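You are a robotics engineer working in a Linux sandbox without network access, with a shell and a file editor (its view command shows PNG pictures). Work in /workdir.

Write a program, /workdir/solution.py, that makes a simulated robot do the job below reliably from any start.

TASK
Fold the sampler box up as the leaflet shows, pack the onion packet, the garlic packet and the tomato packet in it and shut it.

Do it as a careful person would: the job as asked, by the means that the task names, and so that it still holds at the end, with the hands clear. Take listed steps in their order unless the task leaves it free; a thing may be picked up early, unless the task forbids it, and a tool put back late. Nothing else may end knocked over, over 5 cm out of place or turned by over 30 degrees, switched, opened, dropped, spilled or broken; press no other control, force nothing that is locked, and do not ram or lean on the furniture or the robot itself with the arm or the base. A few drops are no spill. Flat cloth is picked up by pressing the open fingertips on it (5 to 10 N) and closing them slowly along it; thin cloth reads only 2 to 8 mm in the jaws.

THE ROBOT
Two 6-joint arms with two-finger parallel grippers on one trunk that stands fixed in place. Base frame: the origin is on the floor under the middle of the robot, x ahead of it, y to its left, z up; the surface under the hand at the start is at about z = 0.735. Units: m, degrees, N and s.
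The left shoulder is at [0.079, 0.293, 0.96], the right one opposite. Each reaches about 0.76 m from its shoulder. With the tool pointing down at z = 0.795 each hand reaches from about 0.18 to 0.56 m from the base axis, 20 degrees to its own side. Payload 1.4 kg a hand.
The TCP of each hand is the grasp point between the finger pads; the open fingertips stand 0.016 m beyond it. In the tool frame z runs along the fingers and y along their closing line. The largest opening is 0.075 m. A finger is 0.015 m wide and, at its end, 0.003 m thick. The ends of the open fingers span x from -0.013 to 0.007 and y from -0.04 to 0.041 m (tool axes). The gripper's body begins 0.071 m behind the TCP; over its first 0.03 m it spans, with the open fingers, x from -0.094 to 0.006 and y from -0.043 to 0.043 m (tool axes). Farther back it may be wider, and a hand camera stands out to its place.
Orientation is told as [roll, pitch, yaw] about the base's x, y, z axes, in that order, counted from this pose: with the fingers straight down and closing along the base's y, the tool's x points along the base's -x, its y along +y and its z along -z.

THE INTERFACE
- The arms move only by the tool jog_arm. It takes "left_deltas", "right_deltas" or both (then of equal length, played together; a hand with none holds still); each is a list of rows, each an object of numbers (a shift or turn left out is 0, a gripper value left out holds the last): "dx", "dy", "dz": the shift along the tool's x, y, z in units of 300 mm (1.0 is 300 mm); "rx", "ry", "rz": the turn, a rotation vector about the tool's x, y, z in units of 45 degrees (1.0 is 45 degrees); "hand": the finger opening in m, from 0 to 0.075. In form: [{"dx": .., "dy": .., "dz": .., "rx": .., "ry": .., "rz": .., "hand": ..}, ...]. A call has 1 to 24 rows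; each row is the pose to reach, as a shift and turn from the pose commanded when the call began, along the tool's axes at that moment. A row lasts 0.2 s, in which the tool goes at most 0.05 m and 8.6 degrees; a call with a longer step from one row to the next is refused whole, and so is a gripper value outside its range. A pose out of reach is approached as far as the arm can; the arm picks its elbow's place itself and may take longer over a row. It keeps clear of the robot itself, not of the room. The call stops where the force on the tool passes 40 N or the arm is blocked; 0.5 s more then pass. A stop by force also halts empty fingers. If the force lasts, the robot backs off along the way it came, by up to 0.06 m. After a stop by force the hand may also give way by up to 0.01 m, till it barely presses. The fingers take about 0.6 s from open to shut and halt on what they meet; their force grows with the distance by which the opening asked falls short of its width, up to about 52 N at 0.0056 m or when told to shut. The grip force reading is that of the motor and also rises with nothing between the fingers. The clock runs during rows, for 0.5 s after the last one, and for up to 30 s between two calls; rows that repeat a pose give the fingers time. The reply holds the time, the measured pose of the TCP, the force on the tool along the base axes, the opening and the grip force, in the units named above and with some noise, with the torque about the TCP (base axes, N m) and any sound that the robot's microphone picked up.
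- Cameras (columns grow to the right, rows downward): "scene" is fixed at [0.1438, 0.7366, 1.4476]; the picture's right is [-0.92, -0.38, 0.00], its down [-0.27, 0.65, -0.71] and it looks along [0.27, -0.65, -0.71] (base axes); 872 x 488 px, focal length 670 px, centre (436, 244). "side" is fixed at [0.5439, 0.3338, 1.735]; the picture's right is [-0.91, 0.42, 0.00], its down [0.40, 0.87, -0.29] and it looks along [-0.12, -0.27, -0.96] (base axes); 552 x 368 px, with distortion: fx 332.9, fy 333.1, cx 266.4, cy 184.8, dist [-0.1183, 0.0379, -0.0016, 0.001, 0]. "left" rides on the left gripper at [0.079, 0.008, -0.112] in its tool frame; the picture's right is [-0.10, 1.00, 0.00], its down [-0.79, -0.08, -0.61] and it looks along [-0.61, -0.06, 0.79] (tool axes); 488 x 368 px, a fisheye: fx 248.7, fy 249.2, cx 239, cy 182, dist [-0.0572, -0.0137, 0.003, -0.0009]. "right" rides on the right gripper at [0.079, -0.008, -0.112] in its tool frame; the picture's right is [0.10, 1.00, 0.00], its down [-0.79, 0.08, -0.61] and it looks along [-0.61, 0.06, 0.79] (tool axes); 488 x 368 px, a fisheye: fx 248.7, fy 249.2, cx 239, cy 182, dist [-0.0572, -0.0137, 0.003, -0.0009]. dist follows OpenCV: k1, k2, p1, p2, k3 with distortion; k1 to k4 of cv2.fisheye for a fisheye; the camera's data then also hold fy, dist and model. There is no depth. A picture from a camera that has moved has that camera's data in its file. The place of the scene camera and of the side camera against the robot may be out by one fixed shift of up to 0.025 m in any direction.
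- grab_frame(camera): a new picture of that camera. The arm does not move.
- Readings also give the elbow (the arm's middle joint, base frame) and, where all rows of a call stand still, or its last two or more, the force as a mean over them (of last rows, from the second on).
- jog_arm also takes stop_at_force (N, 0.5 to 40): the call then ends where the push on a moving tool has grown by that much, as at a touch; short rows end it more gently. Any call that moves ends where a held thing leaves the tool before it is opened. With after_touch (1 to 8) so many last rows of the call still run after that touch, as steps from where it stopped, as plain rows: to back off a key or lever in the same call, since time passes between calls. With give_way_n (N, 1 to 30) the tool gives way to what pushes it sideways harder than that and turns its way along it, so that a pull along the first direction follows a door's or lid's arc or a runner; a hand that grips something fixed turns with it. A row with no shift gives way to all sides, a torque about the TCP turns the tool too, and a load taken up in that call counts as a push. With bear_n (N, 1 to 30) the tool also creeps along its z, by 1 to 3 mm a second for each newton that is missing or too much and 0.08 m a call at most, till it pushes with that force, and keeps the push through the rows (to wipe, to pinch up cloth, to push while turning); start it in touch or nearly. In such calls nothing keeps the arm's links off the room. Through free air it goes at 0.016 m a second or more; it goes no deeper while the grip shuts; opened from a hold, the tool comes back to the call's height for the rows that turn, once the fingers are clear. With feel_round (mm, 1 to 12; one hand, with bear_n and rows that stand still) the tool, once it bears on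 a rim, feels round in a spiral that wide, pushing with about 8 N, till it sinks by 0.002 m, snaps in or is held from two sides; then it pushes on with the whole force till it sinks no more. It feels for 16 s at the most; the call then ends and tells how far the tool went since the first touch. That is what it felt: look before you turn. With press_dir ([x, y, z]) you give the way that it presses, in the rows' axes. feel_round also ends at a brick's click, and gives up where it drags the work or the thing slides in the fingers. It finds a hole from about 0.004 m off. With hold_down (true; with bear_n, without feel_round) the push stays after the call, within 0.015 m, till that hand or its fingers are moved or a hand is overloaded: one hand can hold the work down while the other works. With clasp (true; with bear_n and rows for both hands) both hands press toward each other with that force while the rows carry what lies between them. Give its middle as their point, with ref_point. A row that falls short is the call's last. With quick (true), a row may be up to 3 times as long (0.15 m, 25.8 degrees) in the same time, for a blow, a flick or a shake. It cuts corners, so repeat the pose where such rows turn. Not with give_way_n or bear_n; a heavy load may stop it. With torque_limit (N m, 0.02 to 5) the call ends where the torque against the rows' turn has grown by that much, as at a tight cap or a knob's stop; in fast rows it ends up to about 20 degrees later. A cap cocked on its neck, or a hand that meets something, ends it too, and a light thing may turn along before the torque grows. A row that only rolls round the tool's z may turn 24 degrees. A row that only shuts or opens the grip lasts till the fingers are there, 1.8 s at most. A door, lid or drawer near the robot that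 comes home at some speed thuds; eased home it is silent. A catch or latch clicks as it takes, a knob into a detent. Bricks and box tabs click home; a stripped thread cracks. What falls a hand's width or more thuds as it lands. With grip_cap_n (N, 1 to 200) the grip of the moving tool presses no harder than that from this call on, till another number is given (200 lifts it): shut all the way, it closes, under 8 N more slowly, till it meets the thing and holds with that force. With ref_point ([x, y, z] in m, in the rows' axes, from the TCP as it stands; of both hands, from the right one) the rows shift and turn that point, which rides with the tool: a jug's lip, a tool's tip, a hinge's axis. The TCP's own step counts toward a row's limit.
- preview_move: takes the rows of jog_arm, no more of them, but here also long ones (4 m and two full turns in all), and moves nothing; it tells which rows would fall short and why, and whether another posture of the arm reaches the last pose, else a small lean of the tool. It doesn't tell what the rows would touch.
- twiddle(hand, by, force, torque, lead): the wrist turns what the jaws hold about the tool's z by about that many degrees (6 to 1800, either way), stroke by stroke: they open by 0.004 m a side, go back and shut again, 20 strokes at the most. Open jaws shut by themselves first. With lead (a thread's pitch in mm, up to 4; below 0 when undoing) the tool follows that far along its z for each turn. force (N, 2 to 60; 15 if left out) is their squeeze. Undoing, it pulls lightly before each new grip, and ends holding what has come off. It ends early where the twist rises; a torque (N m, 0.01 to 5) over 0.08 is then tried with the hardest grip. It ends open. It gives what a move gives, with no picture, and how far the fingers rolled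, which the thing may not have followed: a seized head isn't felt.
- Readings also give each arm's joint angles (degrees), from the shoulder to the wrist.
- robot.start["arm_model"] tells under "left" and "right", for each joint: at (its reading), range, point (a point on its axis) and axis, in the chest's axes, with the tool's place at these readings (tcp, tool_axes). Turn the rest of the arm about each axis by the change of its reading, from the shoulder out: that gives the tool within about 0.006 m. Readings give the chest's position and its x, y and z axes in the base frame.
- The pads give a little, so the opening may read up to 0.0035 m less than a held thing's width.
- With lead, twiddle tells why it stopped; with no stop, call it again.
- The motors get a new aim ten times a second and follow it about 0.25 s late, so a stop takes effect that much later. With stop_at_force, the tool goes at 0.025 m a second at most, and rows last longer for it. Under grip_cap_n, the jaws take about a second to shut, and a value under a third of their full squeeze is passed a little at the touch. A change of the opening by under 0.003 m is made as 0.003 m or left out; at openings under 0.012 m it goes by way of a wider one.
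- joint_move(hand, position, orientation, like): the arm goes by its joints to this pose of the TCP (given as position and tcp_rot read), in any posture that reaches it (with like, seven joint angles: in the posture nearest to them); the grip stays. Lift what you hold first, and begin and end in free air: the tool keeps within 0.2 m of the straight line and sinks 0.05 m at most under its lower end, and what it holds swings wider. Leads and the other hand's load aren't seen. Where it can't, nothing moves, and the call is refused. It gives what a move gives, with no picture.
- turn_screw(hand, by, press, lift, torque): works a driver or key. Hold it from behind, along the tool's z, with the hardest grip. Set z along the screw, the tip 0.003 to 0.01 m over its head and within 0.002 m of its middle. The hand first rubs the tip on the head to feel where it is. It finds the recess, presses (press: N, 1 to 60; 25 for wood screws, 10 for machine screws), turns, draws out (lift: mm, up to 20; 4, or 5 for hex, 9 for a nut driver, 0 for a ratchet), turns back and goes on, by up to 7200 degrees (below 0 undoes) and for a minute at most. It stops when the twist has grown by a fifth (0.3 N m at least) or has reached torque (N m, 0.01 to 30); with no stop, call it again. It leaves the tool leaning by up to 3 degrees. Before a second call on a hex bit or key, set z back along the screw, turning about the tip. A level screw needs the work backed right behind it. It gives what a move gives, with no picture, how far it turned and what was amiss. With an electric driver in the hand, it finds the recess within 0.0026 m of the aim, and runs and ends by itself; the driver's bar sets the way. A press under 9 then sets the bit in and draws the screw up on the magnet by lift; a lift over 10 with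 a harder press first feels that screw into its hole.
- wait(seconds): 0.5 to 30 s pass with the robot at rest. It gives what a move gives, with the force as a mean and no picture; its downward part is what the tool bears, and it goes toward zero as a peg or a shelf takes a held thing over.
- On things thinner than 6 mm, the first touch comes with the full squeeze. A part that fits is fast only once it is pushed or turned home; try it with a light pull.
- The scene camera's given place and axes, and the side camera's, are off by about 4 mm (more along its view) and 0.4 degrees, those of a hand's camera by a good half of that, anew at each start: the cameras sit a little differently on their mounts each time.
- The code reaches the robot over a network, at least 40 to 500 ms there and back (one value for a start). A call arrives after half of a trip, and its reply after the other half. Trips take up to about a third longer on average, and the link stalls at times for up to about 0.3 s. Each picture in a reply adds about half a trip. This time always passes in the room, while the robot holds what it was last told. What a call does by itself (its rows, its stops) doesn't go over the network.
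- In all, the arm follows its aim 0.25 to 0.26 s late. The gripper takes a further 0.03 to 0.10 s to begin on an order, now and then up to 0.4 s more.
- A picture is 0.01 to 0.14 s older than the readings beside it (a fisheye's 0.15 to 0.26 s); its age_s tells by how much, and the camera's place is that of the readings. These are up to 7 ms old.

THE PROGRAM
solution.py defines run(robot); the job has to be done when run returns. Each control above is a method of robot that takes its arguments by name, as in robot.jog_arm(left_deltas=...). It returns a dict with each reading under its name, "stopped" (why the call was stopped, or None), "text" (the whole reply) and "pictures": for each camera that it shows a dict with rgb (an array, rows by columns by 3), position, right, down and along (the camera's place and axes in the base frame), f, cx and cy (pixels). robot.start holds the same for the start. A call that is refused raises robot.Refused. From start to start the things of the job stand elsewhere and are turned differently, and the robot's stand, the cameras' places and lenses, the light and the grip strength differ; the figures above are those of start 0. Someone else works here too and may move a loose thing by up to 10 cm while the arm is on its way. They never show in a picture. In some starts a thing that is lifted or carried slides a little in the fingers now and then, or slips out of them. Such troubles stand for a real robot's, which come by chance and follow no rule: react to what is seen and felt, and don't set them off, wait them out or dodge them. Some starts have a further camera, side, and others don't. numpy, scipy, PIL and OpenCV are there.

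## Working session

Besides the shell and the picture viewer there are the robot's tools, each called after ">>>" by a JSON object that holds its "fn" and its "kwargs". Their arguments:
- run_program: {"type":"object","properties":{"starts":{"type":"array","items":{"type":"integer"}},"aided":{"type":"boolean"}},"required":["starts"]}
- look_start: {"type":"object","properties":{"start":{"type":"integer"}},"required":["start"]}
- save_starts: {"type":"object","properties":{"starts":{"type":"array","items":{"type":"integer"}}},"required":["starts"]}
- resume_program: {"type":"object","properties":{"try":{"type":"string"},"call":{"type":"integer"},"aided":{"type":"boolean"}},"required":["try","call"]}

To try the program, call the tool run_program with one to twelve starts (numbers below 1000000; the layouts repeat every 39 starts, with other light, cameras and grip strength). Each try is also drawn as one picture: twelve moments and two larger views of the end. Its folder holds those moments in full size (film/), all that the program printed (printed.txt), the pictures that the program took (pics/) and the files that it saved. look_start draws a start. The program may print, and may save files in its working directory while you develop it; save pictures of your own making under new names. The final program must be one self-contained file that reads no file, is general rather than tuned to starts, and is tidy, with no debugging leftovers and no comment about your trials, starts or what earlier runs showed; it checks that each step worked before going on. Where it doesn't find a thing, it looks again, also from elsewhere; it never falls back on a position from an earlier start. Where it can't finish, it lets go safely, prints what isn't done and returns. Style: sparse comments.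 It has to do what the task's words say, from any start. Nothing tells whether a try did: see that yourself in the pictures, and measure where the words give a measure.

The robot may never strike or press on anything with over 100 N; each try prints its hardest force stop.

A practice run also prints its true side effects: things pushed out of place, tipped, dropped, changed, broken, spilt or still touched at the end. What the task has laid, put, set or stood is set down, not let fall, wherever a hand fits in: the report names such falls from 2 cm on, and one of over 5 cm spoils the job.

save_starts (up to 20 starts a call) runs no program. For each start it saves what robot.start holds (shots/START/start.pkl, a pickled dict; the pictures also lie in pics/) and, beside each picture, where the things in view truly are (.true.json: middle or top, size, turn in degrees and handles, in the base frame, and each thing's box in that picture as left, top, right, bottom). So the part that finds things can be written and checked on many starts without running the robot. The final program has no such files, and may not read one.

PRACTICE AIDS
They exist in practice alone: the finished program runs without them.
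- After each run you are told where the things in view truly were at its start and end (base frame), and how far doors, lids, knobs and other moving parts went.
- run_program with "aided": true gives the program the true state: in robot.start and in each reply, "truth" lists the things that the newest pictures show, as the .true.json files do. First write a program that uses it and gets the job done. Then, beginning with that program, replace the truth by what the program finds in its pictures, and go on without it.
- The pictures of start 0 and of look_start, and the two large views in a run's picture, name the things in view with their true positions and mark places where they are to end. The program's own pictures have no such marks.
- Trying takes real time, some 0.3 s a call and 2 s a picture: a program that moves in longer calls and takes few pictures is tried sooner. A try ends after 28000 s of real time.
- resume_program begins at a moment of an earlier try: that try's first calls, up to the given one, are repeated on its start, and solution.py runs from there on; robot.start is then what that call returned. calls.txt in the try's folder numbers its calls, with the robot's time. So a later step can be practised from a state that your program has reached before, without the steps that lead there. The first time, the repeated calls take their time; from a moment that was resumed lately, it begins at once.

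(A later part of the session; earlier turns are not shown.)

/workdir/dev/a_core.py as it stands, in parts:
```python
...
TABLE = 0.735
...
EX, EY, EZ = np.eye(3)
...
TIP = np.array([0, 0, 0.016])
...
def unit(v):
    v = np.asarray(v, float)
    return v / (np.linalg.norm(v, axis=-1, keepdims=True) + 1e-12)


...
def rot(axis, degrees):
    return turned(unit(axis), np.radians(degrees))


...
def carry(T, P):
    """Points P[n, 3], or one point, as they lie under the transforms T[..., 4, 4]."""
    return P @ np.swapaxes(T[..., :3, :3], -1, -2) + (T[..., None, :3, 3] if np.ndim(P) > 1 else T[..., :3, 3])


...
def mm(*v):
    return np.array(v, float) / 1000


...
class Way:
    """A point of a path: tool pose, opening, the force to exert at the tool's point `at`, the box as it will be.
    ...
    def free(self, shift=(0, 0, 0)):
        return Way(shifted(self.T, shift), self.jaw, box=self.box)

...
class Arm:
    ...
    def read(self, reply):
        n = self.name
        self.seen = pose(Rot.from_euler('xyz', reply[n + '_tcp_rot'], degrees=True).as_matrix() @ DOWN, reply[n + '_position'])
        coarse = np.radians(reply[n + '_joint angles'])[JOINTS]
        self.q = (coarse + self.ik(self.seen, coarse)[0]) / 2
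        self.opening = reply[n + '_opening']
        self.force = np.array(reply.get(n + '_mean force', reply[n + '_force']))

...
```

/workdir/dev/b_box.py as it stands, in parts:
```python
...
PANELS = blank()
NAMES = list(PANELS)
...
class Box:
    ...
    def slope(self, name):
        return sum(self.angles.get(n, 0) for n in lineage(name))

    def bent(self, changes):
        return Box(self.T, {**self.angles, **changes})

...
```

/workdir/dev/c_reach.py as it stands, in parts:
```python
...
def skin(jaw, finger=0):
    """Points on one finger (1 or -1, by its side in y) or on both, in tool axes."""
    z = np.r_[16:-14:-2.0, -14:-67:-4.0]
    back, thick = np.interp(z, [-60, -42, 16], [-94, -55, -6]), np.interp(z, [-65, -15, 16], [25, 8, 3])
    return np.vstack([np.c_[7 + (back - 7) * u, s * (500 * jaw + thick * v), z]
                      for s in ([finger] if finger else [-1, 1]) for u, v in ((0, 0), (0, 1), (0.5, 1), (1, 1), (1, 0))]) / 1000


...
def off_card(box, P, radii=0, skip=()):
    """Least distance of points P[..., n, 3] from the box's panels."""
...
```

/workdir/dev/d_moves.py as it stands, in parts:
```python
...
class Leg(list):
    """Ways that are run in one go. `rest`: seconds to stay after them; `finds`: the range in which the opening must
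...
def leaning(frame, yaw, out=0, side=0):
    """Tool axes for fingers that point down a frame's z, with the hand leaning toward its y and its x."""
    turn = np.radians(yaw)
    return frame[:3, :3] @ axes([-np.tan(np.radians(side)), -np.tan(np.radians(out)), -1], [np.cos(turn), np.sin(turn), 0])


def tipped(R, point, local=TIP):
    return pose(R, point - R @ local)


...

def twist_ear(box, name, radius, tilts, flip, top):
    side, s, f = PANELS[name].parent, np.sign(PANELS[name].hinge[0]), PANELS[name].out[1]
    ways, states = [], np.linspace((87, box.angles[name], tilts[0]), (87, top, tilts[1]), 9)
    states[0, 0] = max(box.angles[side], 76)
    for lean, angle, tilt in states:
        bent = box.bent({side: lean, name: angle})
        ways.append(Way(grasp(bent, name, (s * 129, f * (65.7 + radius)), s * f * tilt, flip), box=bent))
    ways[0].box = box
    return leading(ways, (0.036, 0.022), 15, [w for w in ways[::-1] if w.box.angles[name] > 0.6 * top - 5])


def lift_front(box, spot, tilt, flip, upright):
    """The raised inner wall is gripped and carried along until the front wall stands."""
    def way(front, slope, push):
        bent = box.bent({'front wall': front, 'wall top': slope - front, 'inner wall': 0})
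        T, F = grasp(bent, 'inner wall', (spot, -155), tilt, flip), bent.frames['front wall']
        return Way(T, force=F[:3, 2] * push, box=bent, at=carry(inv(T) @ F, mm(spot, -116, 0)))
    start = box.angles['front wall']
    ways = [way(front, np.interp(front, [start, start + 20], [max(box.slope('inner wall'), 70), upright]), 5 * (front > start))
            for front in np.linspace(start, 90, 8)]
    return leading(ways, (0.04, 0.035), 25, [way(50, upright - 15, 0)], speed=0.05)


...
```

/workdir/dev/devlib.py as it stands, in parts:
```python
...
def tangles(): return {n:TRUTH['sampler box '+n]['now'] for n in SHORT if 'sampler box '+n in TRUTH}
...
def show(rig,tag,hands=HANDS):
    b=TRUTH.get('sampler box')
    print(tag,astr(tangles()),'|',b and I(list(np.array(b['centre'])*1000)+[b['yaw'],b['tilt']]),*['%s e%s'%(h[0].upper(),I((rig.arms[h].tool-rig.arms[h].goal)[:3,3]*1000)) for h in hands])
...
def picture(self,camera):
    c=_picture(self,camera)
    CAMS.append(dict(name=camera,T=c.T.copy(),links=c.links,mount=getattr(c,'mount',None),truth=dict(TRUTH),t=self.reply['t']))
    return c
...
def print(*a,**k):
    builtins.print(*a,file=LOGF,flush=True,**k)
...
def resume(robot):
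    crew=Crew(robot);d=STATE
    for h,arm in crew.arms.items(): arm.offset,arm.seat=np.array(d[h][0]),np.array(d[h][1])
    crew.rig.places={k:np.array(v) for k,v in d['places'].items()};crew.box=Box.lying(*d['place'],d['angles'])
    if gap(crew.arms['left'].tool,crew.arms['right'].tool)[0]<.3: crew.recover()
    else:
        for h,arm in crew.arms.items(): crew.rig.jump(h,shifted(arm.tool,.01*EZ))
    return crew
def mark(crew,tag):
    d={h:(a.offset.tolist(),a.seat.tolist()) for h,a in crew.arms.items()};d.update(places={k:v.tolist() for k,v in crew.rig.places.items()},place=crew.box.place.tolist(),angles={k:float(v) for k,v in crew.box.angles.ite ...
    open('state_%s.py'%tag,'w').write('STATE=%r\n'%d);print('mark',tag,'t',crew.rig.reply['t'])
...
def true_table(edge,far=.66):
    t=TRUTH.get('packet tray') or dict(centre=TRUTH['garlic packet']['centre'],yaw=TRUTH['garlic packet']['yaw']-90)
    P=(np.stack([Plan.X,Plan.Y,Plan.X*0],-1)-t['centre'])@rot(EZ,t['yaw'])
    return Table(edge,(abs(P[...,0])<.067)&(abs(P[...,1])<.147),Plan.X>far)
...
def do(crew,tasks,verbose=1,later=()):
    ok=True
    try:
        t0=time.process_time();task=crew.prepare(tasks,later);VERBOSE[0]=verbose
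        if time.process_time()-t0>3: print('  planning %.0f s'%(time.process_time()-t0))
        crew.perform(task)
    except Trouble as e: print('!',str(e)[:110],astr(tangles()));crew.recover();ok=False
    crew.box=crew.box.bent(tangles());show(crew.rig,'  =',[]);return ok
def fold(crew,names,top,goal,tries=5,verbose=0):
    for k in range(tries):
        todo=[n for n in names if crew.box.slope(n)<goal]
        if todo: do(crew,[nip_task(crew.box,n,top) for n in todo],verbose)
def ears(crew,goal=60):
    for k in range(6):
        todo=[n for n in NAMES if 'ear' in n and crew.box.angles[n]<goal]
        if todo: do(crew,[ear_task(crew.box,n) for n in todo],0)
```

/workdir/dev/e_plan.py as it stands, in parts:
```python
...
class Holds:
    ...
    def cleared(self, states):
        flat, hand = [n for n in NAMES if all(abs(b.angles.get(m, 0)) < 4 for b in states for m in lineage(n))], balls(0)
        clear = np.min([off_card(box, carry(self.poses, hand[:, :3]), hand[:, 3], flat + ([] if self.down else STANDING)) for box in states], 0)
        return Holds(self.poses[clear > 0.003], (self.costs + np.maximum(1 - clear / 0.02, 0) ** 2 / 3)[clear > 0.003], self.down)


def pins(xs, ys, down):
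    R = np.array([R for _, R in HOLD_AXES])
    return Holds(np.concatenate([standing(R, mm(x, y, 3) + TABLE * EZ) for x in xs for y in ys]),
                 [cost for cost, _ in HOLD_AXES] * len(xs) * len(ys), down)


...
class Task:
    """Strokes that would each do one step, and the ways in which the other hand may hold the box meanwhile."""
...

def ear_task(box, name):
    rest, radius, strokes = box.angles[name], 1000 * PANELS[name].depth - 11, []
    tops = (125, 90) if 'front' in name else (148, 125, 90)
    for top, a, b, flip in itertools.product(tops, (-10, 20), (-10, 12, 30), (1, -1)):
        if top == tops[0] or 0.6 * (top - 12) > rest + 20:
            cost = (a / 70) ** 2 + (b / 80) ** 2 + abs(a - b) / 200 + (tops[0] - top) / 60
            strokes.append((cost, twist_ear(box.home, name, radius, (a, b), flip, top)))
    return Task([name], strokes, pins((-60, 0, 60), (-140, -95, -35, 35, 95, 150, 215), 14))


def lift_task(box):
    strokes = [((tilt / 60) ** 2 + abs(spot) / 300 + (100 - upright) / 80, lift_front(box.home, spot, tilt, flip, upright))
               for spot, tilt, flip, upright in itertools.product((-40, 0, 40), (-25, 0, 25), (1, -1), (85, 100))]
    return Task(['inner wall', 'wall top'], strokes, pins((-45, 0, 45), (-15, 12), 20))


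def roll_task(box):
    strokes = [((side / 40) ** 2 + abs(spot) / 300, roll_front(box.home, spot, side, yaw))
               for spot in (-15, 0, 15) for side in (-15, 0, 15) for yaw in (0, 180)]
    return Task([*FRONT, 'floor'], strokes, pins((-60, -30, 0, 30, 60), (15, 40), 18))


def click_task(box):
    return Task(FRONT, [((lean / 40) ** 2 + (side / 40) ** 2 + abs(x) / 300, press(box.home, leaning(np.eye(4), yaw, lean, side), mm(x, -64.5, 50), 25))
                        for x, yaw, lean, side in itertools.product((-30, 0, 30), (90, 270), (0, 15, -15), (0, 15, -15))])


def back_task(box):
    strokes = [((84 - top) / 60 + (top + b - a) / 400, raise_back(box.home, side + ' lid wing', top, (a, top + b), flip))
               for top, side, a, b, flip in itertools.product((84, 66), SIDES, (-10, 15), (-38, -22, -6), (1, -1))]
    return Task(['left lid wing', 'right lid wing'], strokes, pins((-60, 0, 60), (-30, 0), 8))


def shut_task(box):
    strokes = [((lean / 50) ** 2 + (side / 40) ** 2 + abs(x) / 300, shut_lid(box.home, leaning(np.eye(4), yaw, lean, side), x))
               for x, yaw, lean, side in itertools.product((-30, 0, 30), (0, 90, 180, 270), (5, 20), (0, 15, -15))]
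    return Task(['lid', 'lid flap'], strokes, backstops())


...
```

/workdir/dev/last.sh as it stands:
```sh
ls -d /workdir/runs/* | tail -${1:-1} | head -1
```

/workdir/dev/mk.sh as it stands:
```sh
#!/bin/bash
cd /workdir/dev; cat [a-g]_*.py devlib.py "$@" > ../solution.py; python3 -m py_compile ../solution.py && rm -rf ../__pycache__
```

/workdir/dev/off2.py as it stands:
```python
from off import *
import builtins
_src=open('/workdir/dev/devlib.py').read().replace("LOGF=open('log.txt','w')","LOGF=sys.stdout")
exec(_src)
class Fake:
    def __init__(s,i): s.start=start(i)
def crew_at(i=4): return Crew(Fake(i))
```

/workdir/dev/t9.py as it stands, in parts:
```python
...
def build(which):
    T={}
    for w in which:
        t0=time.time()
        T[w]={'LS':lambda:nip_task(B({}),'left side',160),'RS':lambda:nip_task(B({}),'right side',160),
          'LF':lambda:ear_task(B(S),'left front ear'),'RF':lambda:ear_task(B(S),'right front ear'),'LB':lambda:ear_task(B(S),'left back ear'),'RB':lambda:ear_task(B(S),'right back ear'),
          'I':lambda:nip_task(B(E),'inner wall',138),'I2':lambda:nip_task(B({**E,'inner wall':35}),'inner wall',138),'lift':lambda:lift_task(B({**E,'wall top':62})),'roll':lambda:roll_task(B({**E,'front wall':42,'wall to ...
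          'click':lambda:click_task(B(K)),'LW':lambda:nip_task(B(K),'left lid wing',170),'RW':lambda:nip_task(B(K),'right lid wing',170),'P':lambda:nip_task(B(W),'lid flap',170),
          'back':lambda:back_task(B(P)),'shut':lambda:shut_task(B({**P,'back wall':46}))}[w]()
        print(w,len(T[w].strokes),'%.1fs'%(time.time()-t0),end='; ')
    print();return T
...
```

>>> {"fn": "resume_program", "kwargs": {"try": "runs/048_start11", "call": 463, "aided": true}}

```text
start 11: the program ran to its end; ended at 916 s after 44 calls; force stops 0; side effects: none; picture: runs/049_start11/film.png
truly, at the start (base frame, m): sampler box middle [0.375, 0.141, 0.736], turned -5.0 degrees; onion packet middle [0.541, -0.25, 0.751], turned 141.0 degrees; sampler box inside top [0.375, 0.142, 0.738], turned -5.0 degrees; garlic packet middle [0.47, -0.198, 0.751], turned 144.0 degrees; tomato packet middle [0.398, -0.147, 0.751], turned 147.0 degrees; sampler box front wall middle [0.367, 0.048, 0.736], turned to -0.0 degrees (shut 90.0, open 0.0); sampler box left side middle [0.255, 0.151, 0.736], turned to 0.0 degrees (shut 90.0, open 0.0); sampler box left front ear middle [0.247, 0.056, 0.736], turned to -0.0 degrees (shut 90.0, open 0.0); sampler box wall top middle [0.365, 0.021, 0.736], turned to -0.0 degrees (shut 90.0, open 0.0); sampler box inner wall middle [0.362, -0.005, 0.736], turned to 0.0 degrees (shut 90.0, open 0.0); sampler box back wall middle [0.382, 0.233, 0.736], turned to -0.0 degrees (shut 90.0, open 0.0); sampler box left back ear middle [0.263, 0.242, 0.736], turned to 0.0 degrees (shut 90.0, open 0.0); sampler box right side middle [0.494, 0.131, 0.736], turned to 0.0 degrees (shut 90.0, open 0.0); sampler box right front ear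 middle [0.486, 0.036, 0.736], turned to -0.0 degrees (shut 90.0, open 0.0); sampler box right back ear middle [0.502, 0.223, 0.736], turned to 0.0 degrees (shut 90.0, open 0.0); sampler box lid middle [0.39, 0.32, 0.736], turned to -0.0 degrees (shut 90.0, open 0.0)
truly, at the end (base frame, m): sampler box middle [0.37, 0.119, 0.737], turned -12.0 degrees; onion packet middle [0.541, -0.25, 0.751], turned 141.0 degrees; sampler box inside top [0.371, 0.121, 0.738], turned -12.0 degrees; garlic packet middle [0.47, -0.198, 0.751], turned 144.0 degrees; tomato packet middle [0.398, -0.147, 0.751], turned 147.0 degrees; sampler box wall top middle [0.356, 0.054, 0.784], turned to 90.0 degrees (shut 90.0, open 0.0); sampler box front wall middle [0.356, 0.051, 0.76], turned to 89.4 degrees (shut 90.0, open 0.0); sampler box inner wall middle [0.357, 0.058, 0.76], turned to 89.2 degrees (shut 90.0, open 0.0); sampler box left front ear middle [0.291, 0.069, 0.76], turned to 89.6 degrees (shut 90.0, open 0.0); sampler box right front ear middle [0.423, 0.04, 0.76], turned to 89.6 degrees (shut 90.0, open 0.0); sampler box left side middle [0.276, 0.139, 0.76], turned to 89.5 degrees (shut 90.0, open 0.0); sampler box right side middle [0.465, 0.099, 0.76], turned to 89.2 degrees (shut 90.0, open 0.0); sampler box left back ear middle [0.316, 0.202, 0.761], turned to 81.3 degrees (shut 90.0, open 0.0); sampler box right back ear middle [0.457, 0.177, 0.761], turned to 68.9 degrees (shut 90.0, open 0.0); sampler box back wall middle [0.39, 0.21, 0.737], turned to -0.7 degrees (shut 90.0, open 0.0); sampler box lid middle [0.406, 0.285, 0.772], turned to 33.9 degrees (shut 90.0, open 0.0)
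truly, parts that move: sampler box front wall turns from 90 (shut) to 0 (open) degrees: -0 at the start, -0 to 90 on the way, 89.4 at the end; sampler box left side turns from 90 (shut) to 0 (open) degrees: 0 at the start, 0 to 89.7 on the way, 89.5 at the end; sampler box left front ear turns from 90 (shut) to 0 (open) degrees: -0 at the start, -0 to 89.6 on the way, 89.6 at the end; sampler box wall top turns from 90 (shut) to 0 (open) degrees: -0 at the start, -0 to 90 on the way, 90 at the end; sampler box inner wall turns from 90 (shut) to 0 (open) degrees: 0 at the start, 0 to 102.5 on the way, 89.2 at the end; sampler box back wall turns from 90 (shut) to 0 (open) degrees: -0 at the start, -0.7 to 0.1 on the way, -0.7 at the end; sampler box left back ear turns from 90 (shut) to 0 (open) degrees: 0 at the start, 0 to 81.5 on the way, 81.3 at the end; sampler box right side turns from 90 (shut) to 0 (open) degrees: 0 at the start, 0 to 89.2 on the way, 89.2 at the end
```

```bash
cd /workdir/dev; cat $(./last.sh)/log.txt
```

```text
> left lid wing left z -2,-26,-97 x 0,97,-26 hold 0,-30,2 err 1,3,0 t 847.7 cpu 0.3
   jaw 40.0/40.0 e 2,0,1 F 0,1,2 x 0,0,0 lag 13 
   jaw 2.5/3.0 e 1,0,-2 F -3,-1,3 x 0,0,0 lag 11 
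   jaw 0.3/3.0 e 1,39,-21 F 0,0,0 x 0,0,0 lag 0 
! stopped in row 13 (left hand): the held thing left the tool; the commanded pose is now the measured one LS90 RS89 LB81 RB69 LF90 F89 T90 I89 LW86? RW89 P94?
  = LS90 RS89? LB81 RB69 LF90 F89? T90 I89? LW86 RW89 P94 | 367,112,736,-12,0
end LS90 RS89? LB81 RB69 LF90 F89? T90 I89? LW86 RW89 P94 | 367,112,736,-12,0 L e-2,0,-5 R e-1,0,-5
mark back t 876.4
> lid left z 0,-9,-100 x -100,0,0 hold 0,-78,14 err 2,7,0 t 882.4 cpu 0.3
   jaw 0.0/0.0 e 0,0,30 F -5,-3,19 x 0,0,0 lag 40 RF90
   jaw 0.0/0.0 e 0,-7,-2 F 0,0,-3 x 0,0,0 lag 13 RF90 L34
   jaw 0.0/0.0 e 2,-9,-2 F 0,1,2 x 0,0,0 lag 11 RF90 L34
   jaw 0.0/0.0 e 3,-6,-6 F 0,0,2 x 0,0,0 lag 11 RF90 L34
   jaw 0.0/0.0 e 0,-2,-7 F 1,1,2 x 0,0,0 lag 10 RF90 L34
   jaw 0.0/0.0 e -1,2,-8 F 0,0,2 x 0,0,0 lag 9 RF90 L34
   jaw 0.0/0.0 e -1,6,-8 F -1,2,3 x 0,0,0 lag 10 RF90 L34
   jaw 0.0/0.0 e 0,7,-7 F 0,1,2 x 0,0,0 lag 11 RF90 L34
   jaw 0.0/0.0 e -1,4,-10 F 0,1,2 x 0,0,0 lag 10 RF90 L34
   jaw 0.0/0.0 e -6,8,-26 F 0,0,3 x 0,0,0 lag 11 RF90 L34
   jaw 0.0/0.0 e 0,5,-2 F 0,1,-3 x 0,0,0 lag 15 RF90 L34
  = LS90 RS89 LB81 RB69 LF90 RF90 F89 T90 I89 L34 LW86? RW89? P94? | 370,119,737,-12,0
end LS90 RS89 LB81 RB69 LF90 RF90 F89 T90 I89 L34 LW86? RW89? P94? | 370,119,737,-12,0 L e2,3,-2 R e-2,0,0
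mark shut t 915.5
```

```bash
cd /workdir/dev; python3 - <<'E'
import pickle
s,L,C=pickle.load(open('../runs/049_start11/log.pkl','rb'))
for e in L:
    r=e['r']
    if 850<r['t']<866:
        T={t['name']:t for t in r.get('truth',[])}
        b=T.get('sampler box',{})
        print(r['t'],b.get('centre'),b.get('tilt'),[T.get('sampler box '+k,{}).get('now') for k in('back wall','lid','left lid wing')],r['left_position'],r['left_force'],r['left_opening'],r['left_grip_force'],r['right_force'])
E
```

```text
851.9 [0.366, 0.112, 0.736] 0 [None, 0.0, None] [0.4955, 0.2749, 0.7992] [1.3, 0.2, 2.4] 0.04 0.1 [-3.8, -3.8, 13.5]
853.5 [0.366, 0.112, 0.736] 0 [None, -0.0, None] [0.4988, 0.275, 0.7598] [0.1, 0.6, 2.4] 0.04 0.0 [-2.6, -3.7, 13.0]
857.2 [0.366, 0.112, 0.736] 0 [None, 0.0, None] [0.4978, 0.2754, 0.7577] [-2.6, 1.0, 2.4] 0.0025 17.3 [-2.7, -4.4, 13.4]
858.8 [0.366, 0.112, 0.736] 0 [None, -0.0, None] [0.4978, 0.2754, 0.7577] [-2.9, 0.6, 3.1] 0.0025 17.8 [-3.5, -4.6, 12.3]
862.4 [0.367, 0.112, 0.736] 0 [0.0, 0.0, None] [0.4858, 0.2208, 0.8367] [-0.1, -0.3, 0.5] 0.0003 0.1 [0.2, -0.3, 2.3]
863.8 [0.367, 0.112, 0.736] 0 [0.0, 0.0, None] [0.4893, 0.2182, 0.8757] [-0.1, 1.2, -2.2] 0.0003 0.1 [0.3, -0.5, 1.6]
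865.2 [0.367, 0.112, 0.736] 0 [0.0, 0.0, None] [0.4884, 0.2171, 0.8761] [-0.6, 0.9, -3.2] 0.0003 0.1 [3.1, 5.5, -1.8]
```

```bash
cd /workdir/dev; sed -i "s/pins((-60, 0, 60), (-30, 0), 8))/pins((-60, -20, 20, 60), (10, 35), 16))/" e_plan.py; python3 t9.py back; cat > x5.py <<'E'
_rb=raise_back
def raise_back(*a):
    L=_rb(*a);return L[:3]+[Leg(L[3][i:i+2]) for i in range(0,9,2)]+L[4:]
def main(robot):
    crew=resume(robot);crew.rig.picture('scene');crew.table=true_table(.217);crew.box=crew.box.bent(tangles())
    do(crew,[back_task(crew.box)]);crew.rig.picture('scene');show(crew.rig,'end');mark(crew,'back');crew.box=crew.box.bent(tangles())
    if crew.box.slope('lid')>20: do(crew,[shut_task(crew.box)]);crew.rig.picture('scene');show(crew.rig,'end');mark(crew,'shut')
E
./mk.sh x5.py s11_flap.py
```

```text
back 20 0.7s; 
yaw:    -120     -90      -60      -30      0        30       60      
back 32 .7.557.. ........ .7...... 35557... 5566667. 45...8.. ........ 
back 37 ....5... ........ ........ .5456... 544.57.. 54445668 5555558. 
back 42 ........ ........ ........ .4588... .44..77. .555567. 4444468. 
back 47 ........ ........ ........ .569.... .567.... ...67... .44367.. 1.2s
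```

>>> {"fn": "resume_program", "kwargs": {"try": "runs/048_start11", "call": 463, "aided": true}}

```text
start 11: the program ran to its end; ended at 894 s after 34 calls; force stops 0; side effects: none; picture: runs/050_start11/film.png
truly, at the start (base frame, m): sampler box middle [0.375, 0.141, 0.736], turned -5.0 degrees; onion packet middle [0.541, -0.25, 0.751], turned 141.0 degrees; sampler box inside top [0.375, 0.142, 0.738], turned -5.0 degrees; garlic packet middle [0.47, -0.198, 0.751], turned 144.0 degrees; tomato packet middle [0.398, -0.147, 0.751], turned 147.0 degrees; sampler box front wall middle [0.367, 0.048, 0.736], turned to -0.0 degrees (shut 90.0, open 0.0); sampler box left side middle [0.255, 0.151, 0.736], turned to 0.0 degrees (shut 90.0, open 0.0); sampler box left front ear middle [0.247, 0.056, 0.736], turned to -0.0 degrees (shut 90.0, open 0.0); sampler box wall top middle [0.365, 0.021, 0.736], turned to -0.0 degrees (shut 90.0, open 0.0); sampler box inner wall middle [0.362, -0.005, 0.736], turned to 0.0 degrees (shut 90.0, open 0.0); sampler box back wall middle [0.382, 0.233, 0.736], turned to -0.0 degrees (shut 90.0, open 0.0); sampler box left back ear middle [0.263, 0.242, 0.736], turned to 0.0 degrees (shut 90.0, open 0.0); sampler box right side middle [0.494, 0.131, 0.736], turned to 0.0 degrees (shut 90.0, open 0.0); sampler box right front ear middle [0.486, 0.036, 0.736], turned to -0.0 degrees (shut 90.0, open 0.0); sampler box right back ear middle [0.502, 0.223, 0.736], turned to 0.0 degrees (shut 90.0, open 0.0); sampler box lid middle [0.39, 0.32, 0.736], turned to -0.0 degrees (shut 90.0, open 0.0)
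truly, at the end (base frame, m): sampler box middle [0.375, 0.029, 0.736], turned 0.0 degrees; onion packet middle [0.541, -0.25, 0.751], turned 141.0 degrees; sampler box inside top [0.375, 0.031, 0.738], turned 0.0 degrees; garlic packet middle [0.47, -0.198, 0.751], turned 144.0 degrees; tomato packet middle [0.398, -0.147, 0.751], turned 147.0 degrees; sampler box wall top middle [0.374, -0.037, 0.784], turned to 88.1 degrees (shut 90.0, open 0.0); sampler box inner wall middle [0.374, -0.033, 0.761], turned to 91.0 degrees (shut 90.0, open 0.0); sampler box right side middle [0.472, 0.028, 0.76], turned to 89.0 degrees (shut 90.0, open 0.0); sampler box front wall middle [0.374, -0.04, 0.76], turned to 89.4 degrees (shut 90.0, open 0.0); sampler box right back ear middle [0.448, 0.103, 0.76], turned to 69.7 degrees (shut 90.0, open 0.0); sampler box back wall middle [0.376, 0.122, 0.736], turned to 0.0 degrees (shut 90.0, open 0.0); sampler box left lid wing middle [0.283, 0.205, 0.773], turned to 85.3 degrees (shut 90.0, open 0.0); sampler box left back ear middle [0.305, 0.099, 0.76], turned to 81.3 degrees (shut 90.0, open 0.0); sampler box left side middle [0.278, 0.03, 0.76], turned to 89.5 degrees (shut 90.0, open 0.0); sampler box lid flap middle [0.377, 0.261, 0.792], turned to 93.5 degrees (shut 90.0, open 0.0); sampler box lid middle [0.376, 0.206, 0.755], turned to 17.2 degrees (shut 90.0, open 0.0)
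truly, parts that move: sampler box front wall turns from 90 (shut) to 0 (open) degrees: -0 at the start, -0 to 89.4 on the way, 89.4 at the end; sampler box left side turns from 90 (shut) to 0 (open) degrees: 0 at the start, 0 to 89.6 on the way, 89.5 at the end; sampler box left front ear turns from 90 (shut) to 0 (open) degrees: -0 at the start, -0 to 89.6 on the way, 89.6 at the end; sampler box wall top turns from 90 (shut) to 0 (open) degrees: -0 at the start, -0 to 90 on the way, 88.1 at the end; sampler box inner wall turns from 90 (shut) to 0 (open) degrees: 0 at the start, 0 to 91 on the way, 91 at the end; sampler box back wall turns from 90 (shut) to 0 (open) degrees: -0 at the start, -0 to 12.5 on the way, 0 at the end; sampler box left back ear turns from 90 (shut) to 0 (open) degrees: 0 at the start, 0 to 81.3 on the way, 81.3 at the end; sampler box right side turns from 90 (shut) to 0 (open) degrees: 0 at the start, 0 to 89.2 on the way, 89 at the end
```

```bash
cd /workdir/dev; cat $(./last.sh)/log.txt
```

```text
> left side left z 1,0,-100 x 0,100,0 hold None err 5,-3,0 t 846.9 cpu 0.2
  slid 9 380,35,0 -> 376,29,-1
> left lid wing left z 7,-26,-96 x 2,97,-26 hold 20,10,5 err 6,2,0 t 867.2 cpu 0.2
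   jaw 40.0/40.0 e 0,0,1 F 0,0,4 x 0,0,0 lag 6 
   jaw 2.5/3.0 e -1,0,-1 F 0,-1,3 x 0,0,0 lag 4 
   jaw 2.5/3.0 e -1,1,-2 F 1,0,-9 x 0,0,0 lag 13 B10 L6
   jaw 2.7/3.0 e -1,5,-7 F 2,1,-11 x 0,0,0 lag 18 B11 L20
   jaw 2.7/3.0 e -3,9,-6 F -2,5,-8 x 0,0,0 lag 14 B11 L34
   jaw 2.7/3.0 e -7,14,-8 F -4,8,-8 x 0,0,0 lag 20 RB71 B12 L46
   jaw 2.7/3.0 e -10,18,-9 F -4,9,-9 x 0,0,0 lag 24 RB72 B12 L52
   jaw 2.5/3.0 e -3,-12,-4 F 2,-5,-3 x 0,0,0 lag 11 RB73 B12 L43
   jaw 35.2/35.0 e 2,-6,4 F -1,-1,-2 x 0,0,0 lag 5 L17
  = LS90 RS89 LB81 RB70 LF90? RF90? F89 T88 I91 L17 LW85 RW89? P94 | 375,29,736,0,0
end LS90 RS89 LB81 RB70 LF90? RF90? F89 T88 I91 L17 LW85 RW89? P94 | 375,29,736,0,0 L e-1,-3,0 R e0,2,1
mark back t 894.0
```

```bash
cd /workdir; ls -R | grep -i -E "leaf" | head; ls *.png dev/*.png /tmp/*.png 2>/dev/null | head -40
```

```text
leaf.png
```

View /workdir/leaf.png

```text
The path /workdir/leaf.png does not exist. Please provide a valid path.
```

```bash
cd /workdir; find . -name leaf.png
```

```text
./pics/leaf.png
```

View /workdir/pics/leaf.png

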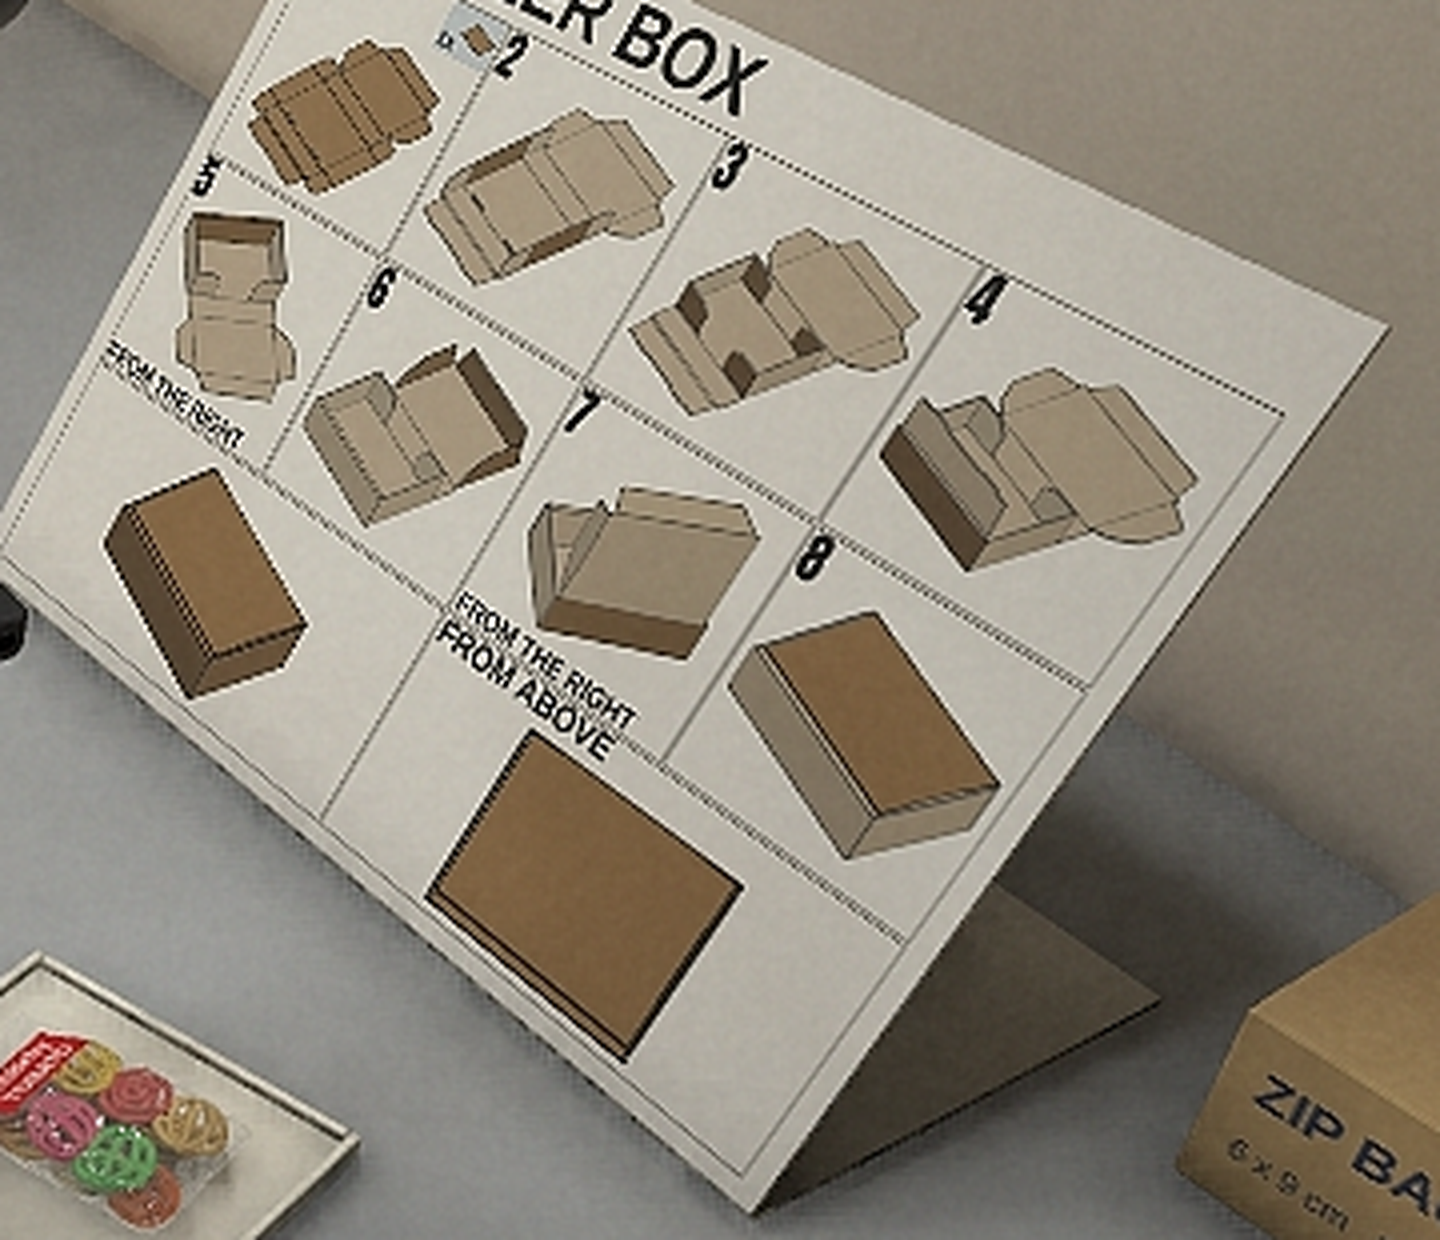

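```bash
cd /workdir/dev; python3 - <<'E'
s=open('d_moves.py').read()
a=s.index("def twist_ear");b=s.index("def lift_front")
open('old/twist.py','w').write(s[a:b])
s=s[:a]+'''def push_ear(box, name, R, top):
    """Closed fingers lead an ear round its crease, and back again until it is at rest."""
    side, s, f = PANELS[name].parent, np.sign(PANELS[name].hinge[0]), PANELS[name].out[1]
    finger = (skin(0) - TIP) @ R.T
    finger = finger[finger[:, 2] < 0.024]
    middle = finger[finger[:, 2] > 0.018].mean(0) * [1, 1, 0]

    def way(angle, off=0.0):
        bent = box.bent({side: np.interp(angle, [0, 60, 120], [max(box.angles[side], 80), 88, 87]), name: angle})
        F = bent.frames[name]
        point, n = carry(F, mm(s * 130, f * 101, -1.5)), unit(-F[:3, 2] * [1, 1, 0])
        point[2] = TABLE + 0.024
        return Way(tipped(R, point - middle + n * (off - ((finger - middle) @ n).min())), box=bent)
    rest = box.angles[name]
    start, end = way(rest, 0.012), way(0.6 * top - 5, 0.008)
    return [Leg([start.free(0.035 * EZ)], speed=0.1), Leg([start]), Leg([way(a) for a in np.linspace(rest, top, 9)], 1, speed=0.05),
            Leg([way(a) for a in np.linspace(top, 0.6 * top - 5, 4)[1:-1]] + [end, end.free(0.035 * EZ)], speed=0.08)]


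'''+s[b:]
open('d_moves.py','w').write(s)
s=open('e_plan.py').read()
a=s.index("def ear_task");b=s.index("def lift_task")
open('old/twist.py','a').write(s[a:b])
s=s[:a]+'''def ear_task(box, name, top):
    strokes = [((lean / 45) ** 2, push_ear(box.home, name, rot(EZ, way) @ leaning(np.eye(4), yaw, lean), top))
               for lean, way in [(0, 0)] + [(18, way) for way in range(0, 360, 90)] for yaw in range(0, 360, 45)]
    return Task([name], strokes, pins((-60, 0, 60), (-140, -95, -35, 35, 95, 150, 215), 12))


'''+s[b:]
s=s.replace("        clear = np.min([off_card(box, carry(self.poses","        clear = np.min([off_card(box, carry(self.poses")
open('e_plan.py','w').write(s)
s=open('devlib.py').read()
a=s.index("def ears(")
s=s[:a]+'''def ears(crew,verbose=0):
    for k in range(7):
        todo=[n for n in NAMES if 'ear' in n and crew.box.angles[n]<(60 if 'front' in n else 86)]
        if todo: do(crew,[ear_task(crew.box,n,135 if 'front' in n else 170) for n in todo],verbose)
'''
open('devlib.py','w').write(s)
s=open('t9.py').read()
s=s.replace("front ear')","front ear',135)").replace("back ear')","back ear',170)")
open('t9.py','w').write(s)
E
python3 t9.py LF RF LB RB; grep -E " 247\.4 " ../runs/043_start11/calls.txt; cp ../runs/043_start11/state_sides.py s11_sides.py
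```

```text
LF 39 0.6s; RF 39 0.6s; LB 38 0.5s; RB 38 0.5s; 
yaw:    -120     -90      -60      -30      0        30       60      
LF   32 00000002 00111257 ........ ........ 11111..3 0000011. 0001111. 
LF   37 00000012 00001224 00013334 11112223 00000012 0000001. 0000002. 
LF   42 00000126 00011112 00012222 00000001 00000011 0000002. 0000025. 
LF   47 0000013. 00000002 00000002 00000012 00000122 000001.. 0000235. 10.3s
RF   32 ........ 1001133. 0000001. 0000000. 00000111 00000000 00000002 
RF   37 00000233 00000013 0000000. 00000012 00001111 00100001 10000123 
RF   42 00001126 0000003. 0000002. 00000112 001.3211 1...2113 .111113. 
RF   47 0001126. 000012.. 00000122 00001223 12...433 ........ ...235.. 9.5s
LB   32 00000002 00001003 00000000 00000000 22222111 ........ ........ 
LB   37 00000123 00000002 00000000 00000000 00000000 11111111 11011224 
LB   42 .1111136 10000002 00000000 00000000 00000000 00000001 0001113. 
LB   47 ...3346. .1000012 00000001 00000001 00000000 00000012 000002.. 10.4s
RB   32 0000000. 000002.. 00001011 00000000 00000000 00000000 00000002 
RB   37 0000002. 00011123 00010000 11000000 00000000 00000000 00000013 
RB   42 000001.. 00131233 11..2100 ..110000 10000000 00000001 0000012. 
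RB   47 0001234. 01...444 ........ ....23.. .3100001 00000013 0000003. 10.5s
134 247.4 s jog_arm
```

```bash
cd /workdir/dev; cat > x5.py <<'E'
def main(robot):
    crew=resume(robot);crew.rig.picture('scene');crew.table=true_table(.217);crew.box=crew.box.bent(tangles())
    ears(crew,1);mark(crew,'ears')
    if min(crew.box.angles[n] for n in NAMES if 'ear' in n)<55: return
    fold(crew,['inner wall'],145,50,4);mark(crew,'inner')
    if not do(crew,[lift_task(crew.box)],0,[roll_task(crew.box.bent({'front wall':40,'wall top':38}))]): return
    mark(crew,'lift')
    if not do(crew,[roll_task(crew.box)]): return
    do(crew,[click_task(crew.box)],0);mark(crew,'click')
E
./mk.sh x5.py s11_sides.py
```

```text
(no output)
```

>>> {"fn": "resume_program", "kwargs": {"try": "runs/043_start11", "call": 134, "aided": true}}

```text
start 11: the program ran to its end; ended at 410 s after 85 calls; force stops 0; side effects: none; picture: runs/051_start11/film.png
truly, at the start (base frame, m): sampler box middle [0.375, 0.141, 0.736], turned -5.0 degrees; onion packet middle [0.541, -0.25, 0.751], turned 141.0 degrees; sampler box inside top [0.375, 0.142, 0.738], turned -5.0 degrees; garlic packet middle [0.47, -0.198, 0.751], turned 144.0 degrees; tomato packet middle [0.398, -0.147, 0.751], turned 147.0 degrees; sampler box front wall middle [0.367, 0.048, 0.736], turned to -0.0 degrees (shut 90.0, open 0.0); sampler box left side middle [0.255, 0.151, 0.736], turned to 0.0 degrees (shut 90.0, open 0.0); sampler box left front ear middle [0.247, 0.056, 0.736], turned to -0.0 degrees (shut 90.0, open 0.0); sampler box wall top middle [0.365, 0.021, 0.736], turned to -0.0 degrees (shut 90.0, open 0.0); sampler box inner wall middle [0.362, -0.005, 0.736], turned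 to 0.0 degrees (shut 90.0, open 0.0); sampler box back wall middle [0.382, 0.233, 0.736], turned to -0.0 degrees (shut 90.0, open 0.0); sampler box left back ear middle [0.263, 0.242, 0.736], turned to 0.0 degrees (shut 90.0, open 0.0); sampler box right side middle [0.494, 0.131, 0.736], turned to 0.0 degrees (shut 90.0, open 0.0); sampler box right front ear middle [0.486, 0.036, 0.736], turned to -0.0 degrees (shut 90.0, open 0.0); sampler box right back ear middle [0.502, 0.223, 0.736], turned to 0.0 degrees (shut 90.0, open 0.0); sampler box lid middle [0.39, 0.32, 0.736], turned to -0.0 degrees (shut 90.0, open 0.0)
truly, at the end (base frame, m): sampler box middle [0.428, 0.152, 0.737], turned -5.0 degrees; onion packet middle [0.541, -0.25, 0.751], turned 141.0 degrees; sampler box inside top [0.428, 0.153, 0.738], turned -5.0 degrees; garlic packet middle [0.47, -0.198, 0.751], turned 144.0 degrees; tomato packet middle [0.398, -0.147, 0.751], turned 147.0 degrees; sampler box left front ear middle [0.35, 0.082, 0.762], turned to 68.8 degrees (shut 90.0, open 0.0); sampler box right back ear middle [0.535, 0.234, 0.76], turned to 1.7 degrees (shut 90.0, open 0.0); sampler box inner wall middle [0.415, 0.006, 0.737], turned to 0.5 degrees (shut 90.0, open 0.0); sampler box wall top middle [0.417, 0.033, 0.737], turned to -0.5 degrees (shut 90.0, open 0.0); sampler box front wall middle [0.42, 0.059, 0.737], turned to -0.0 degrees (shut 90.0, open 0.0); sampler box back wall middle [0.437, 0.244, 0.737], turned to -0.1 degrees (shut 90.0, open 0.0); sampler box right side middle [0.527, 0.143, 0.76], turned to 83.4 degrees (shut 90.0, open 0.0); sampler box left back ear middle [0.363, 0.225, 0.762], turned to 86.9 degrees (shut 90.0, open 0.0); sampler box left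 side middle [0.33, 0.161, 0.76], turned to 85.3 degrees (shut 90.0, open 0.0); sampler box lid middle [0.445, 0.331, 0.736], turned to 0.1 degrees (shut 90.0, open 0.0); sampler box right lid wing middle [0.554, 0.324, 0.737], turned to 0.3 degrees (shut 90.0, open 0.0)
truly, parts that move: sampler box front wall turns from 90 (shut) to 0 (open) degrees: -0 at the start, -0.1 to 1.1 on the way, -0 at the end; sampler box left side turns from 90 (shut) to 0 (open) degrees: 0 at the start, 0 to 146.6 on the way, 85.3 at the end; sampler box left front ear turns from 90 (shut) to 0 (open) degrees: -0 at the start, -23.1 to 127.5 on the way, 68.8 at the end; sampler box wall top turns from 90 (shut) to 0 (open) degrees: -0 at the start, -0.5 to -0 on the way, -0.5 at the end; sampler box inner wall turns from 90 (shut) to 0 (open) degrees: 0 at the start, 0 to 0.6 on the way, 0.5 at the end; sampler box back wall turns from 90 (shut) to 0 (open) degrees: -0 at the start, -4.5 to 1.3 on the way, -0.1 at the end; sampler box left back ear turns from 90 (shut) to 0 (open) degrees: 0 at the start, -23.4 to 157.8 on the way, 86.9 at the end; sampler box right side turns from 90 (shut) to 0 (open) degrees: 0 at the start, 0 to 143.8 on the way, 83.4 at the end
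```

```bash
cd /workdir/dev; cat $(./last.sh)/log.txt
```

```text
> left back ear left z 0,0,-100 x -71,-71,0 hold -60,-140,2 err 4,4,0 t 256.5 cpu 0.3
   jaw 0.0/0.0 e 0,2,1 F 1,-2,4 x 0,0,0 lag 7 
   jaw 0.0/0.0 e -7,23,-1 F 4,4,0 x 0,0,0 lag 25 LS108 LB18 B-4 L3
   jaw 0.0/0.0 e 2,4,0 F 1,-1,-4 x 0,0,0 lag 10 LB8
  = LS85 RS83? LB8 LF-5 | 431,150,737,-6,0
> left back ear left z 0,0,-100 x -71,-71,0 hold -60,-140,2 err 2,3,-1 t 280.3 cpu 0.5
   jaw 0.0/0.0 e 1,1,-1 F 0,0,3 x 0,0,0 lag 6 
   jaw 0.0/0.0 e 6,6,-2 F 6,1,-2 x 0,0,0 lag 9 LS79 LB158
   jaw 0.0/0.0 e 0,3,-2 F -1,0,-3 x 0,0,0 lag 13 LS78 LB87
  = LS78 RS83? LB87 LF-5 | 433,148,737,-7,0
> left front ear right z 0,31,-95 x 72,-66,-21 hold 0,215,2 err 3,6,0 t 305.9 cpu 0.3
   jaw 0.0/0.0 e 0,0,1 F 1,0,2 x 0,0,0 lag 11 
   jaw 0.0/0.0 e -20,-36,2 F -7,-15,7 x 0,0,0 lag 39 LS92 LF63
   jaw 0.0/0.0 e -3,-3,-7 F -1,0,-4 x 0,0,0 lag 22 LS87 LF50
  = LS85 RS83? LB87? LF33 | 433,149,737,-7,0
> left front ear right z 0,0,-100 x -71,71,0 hold 0,150,2 err 5,1,0 t 332.9 cpu 0.3
   jaw 0.0/0.0 e 2,1,-1 F 0,1,2 x 0,0,0 lag 12 
   jaw 0.0/0.0 e -11,-26,1 F -7,-13,3 x 0,0,0 lag 27 LS92 LF97
   jaw 0.0/0.0 e 2,-2,-4 F 0,0,-4 x 0,0,0 lag 18 LF51
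  = LS85 RS83? LB87 LF51 | 433,149,737,-7,0
> left front ear right z 0,0,-100 x -71,71,0 hold 60,150,2 err 3,3,0 t 354.1 cpu 0.3
   jaw 0.0/0.0 e 1,1,1 F 0,-1,2 x 0,0,0 lag 14 
   jaw 0.0/0.0 e -6,-11,-2 F -6,-11,2 x 0,0,0 lag 13 LS92 LF128
   jaw 0.0/0.0 e 1,-2,-6 F 0,1,-3 x 0,0,0 lag 20 LF69
  = LS85 RS83 LB87? LF69 | 433,149,737,-7,0
> right back ear left z 31,0,-95 x -95,0,-31 hold -60,-140,2 err 4,6,0 t 374.1 cpu 0.2
   jaw 0.0/0.0 e 1,0,0 F 1,-1,2 x 0,0,0 lag 13 
   jaw 0.0/0.0 e 16,3,7 F -6,2,2 x 0,0,0 lag 20 RS112 RB2
   jaw 0.0/0.0 e -1,3,-3 F 0,-1,-3 x 0,0,0 lag 17 RB1
  = LS85 RS83 LB87 RB1 LF69 | 429,151,737,-6,0
> right back ear left z 31,0,-95 x -95,0,-31 hold -60,-140,2 err 4,8,1 t 393.9 cpu 0.2
   jaw 0.0/0.0 e 1,0,2 F 1,0,2 x 0,0,0 lag 14 
   jaw 0.0/0.0 e 18,1,8 F -6,2,2 x 0,0,0 lag 23 RS116
   jaw 0.0/0.0 e -1,3,-4 F -1,-1,-4 x 0,0,0 lag 18 
  = LS85 RS83 LB87 RB2 LF69 RF-1? | 428,152,737,-5,0
mark ears t 409.7
```

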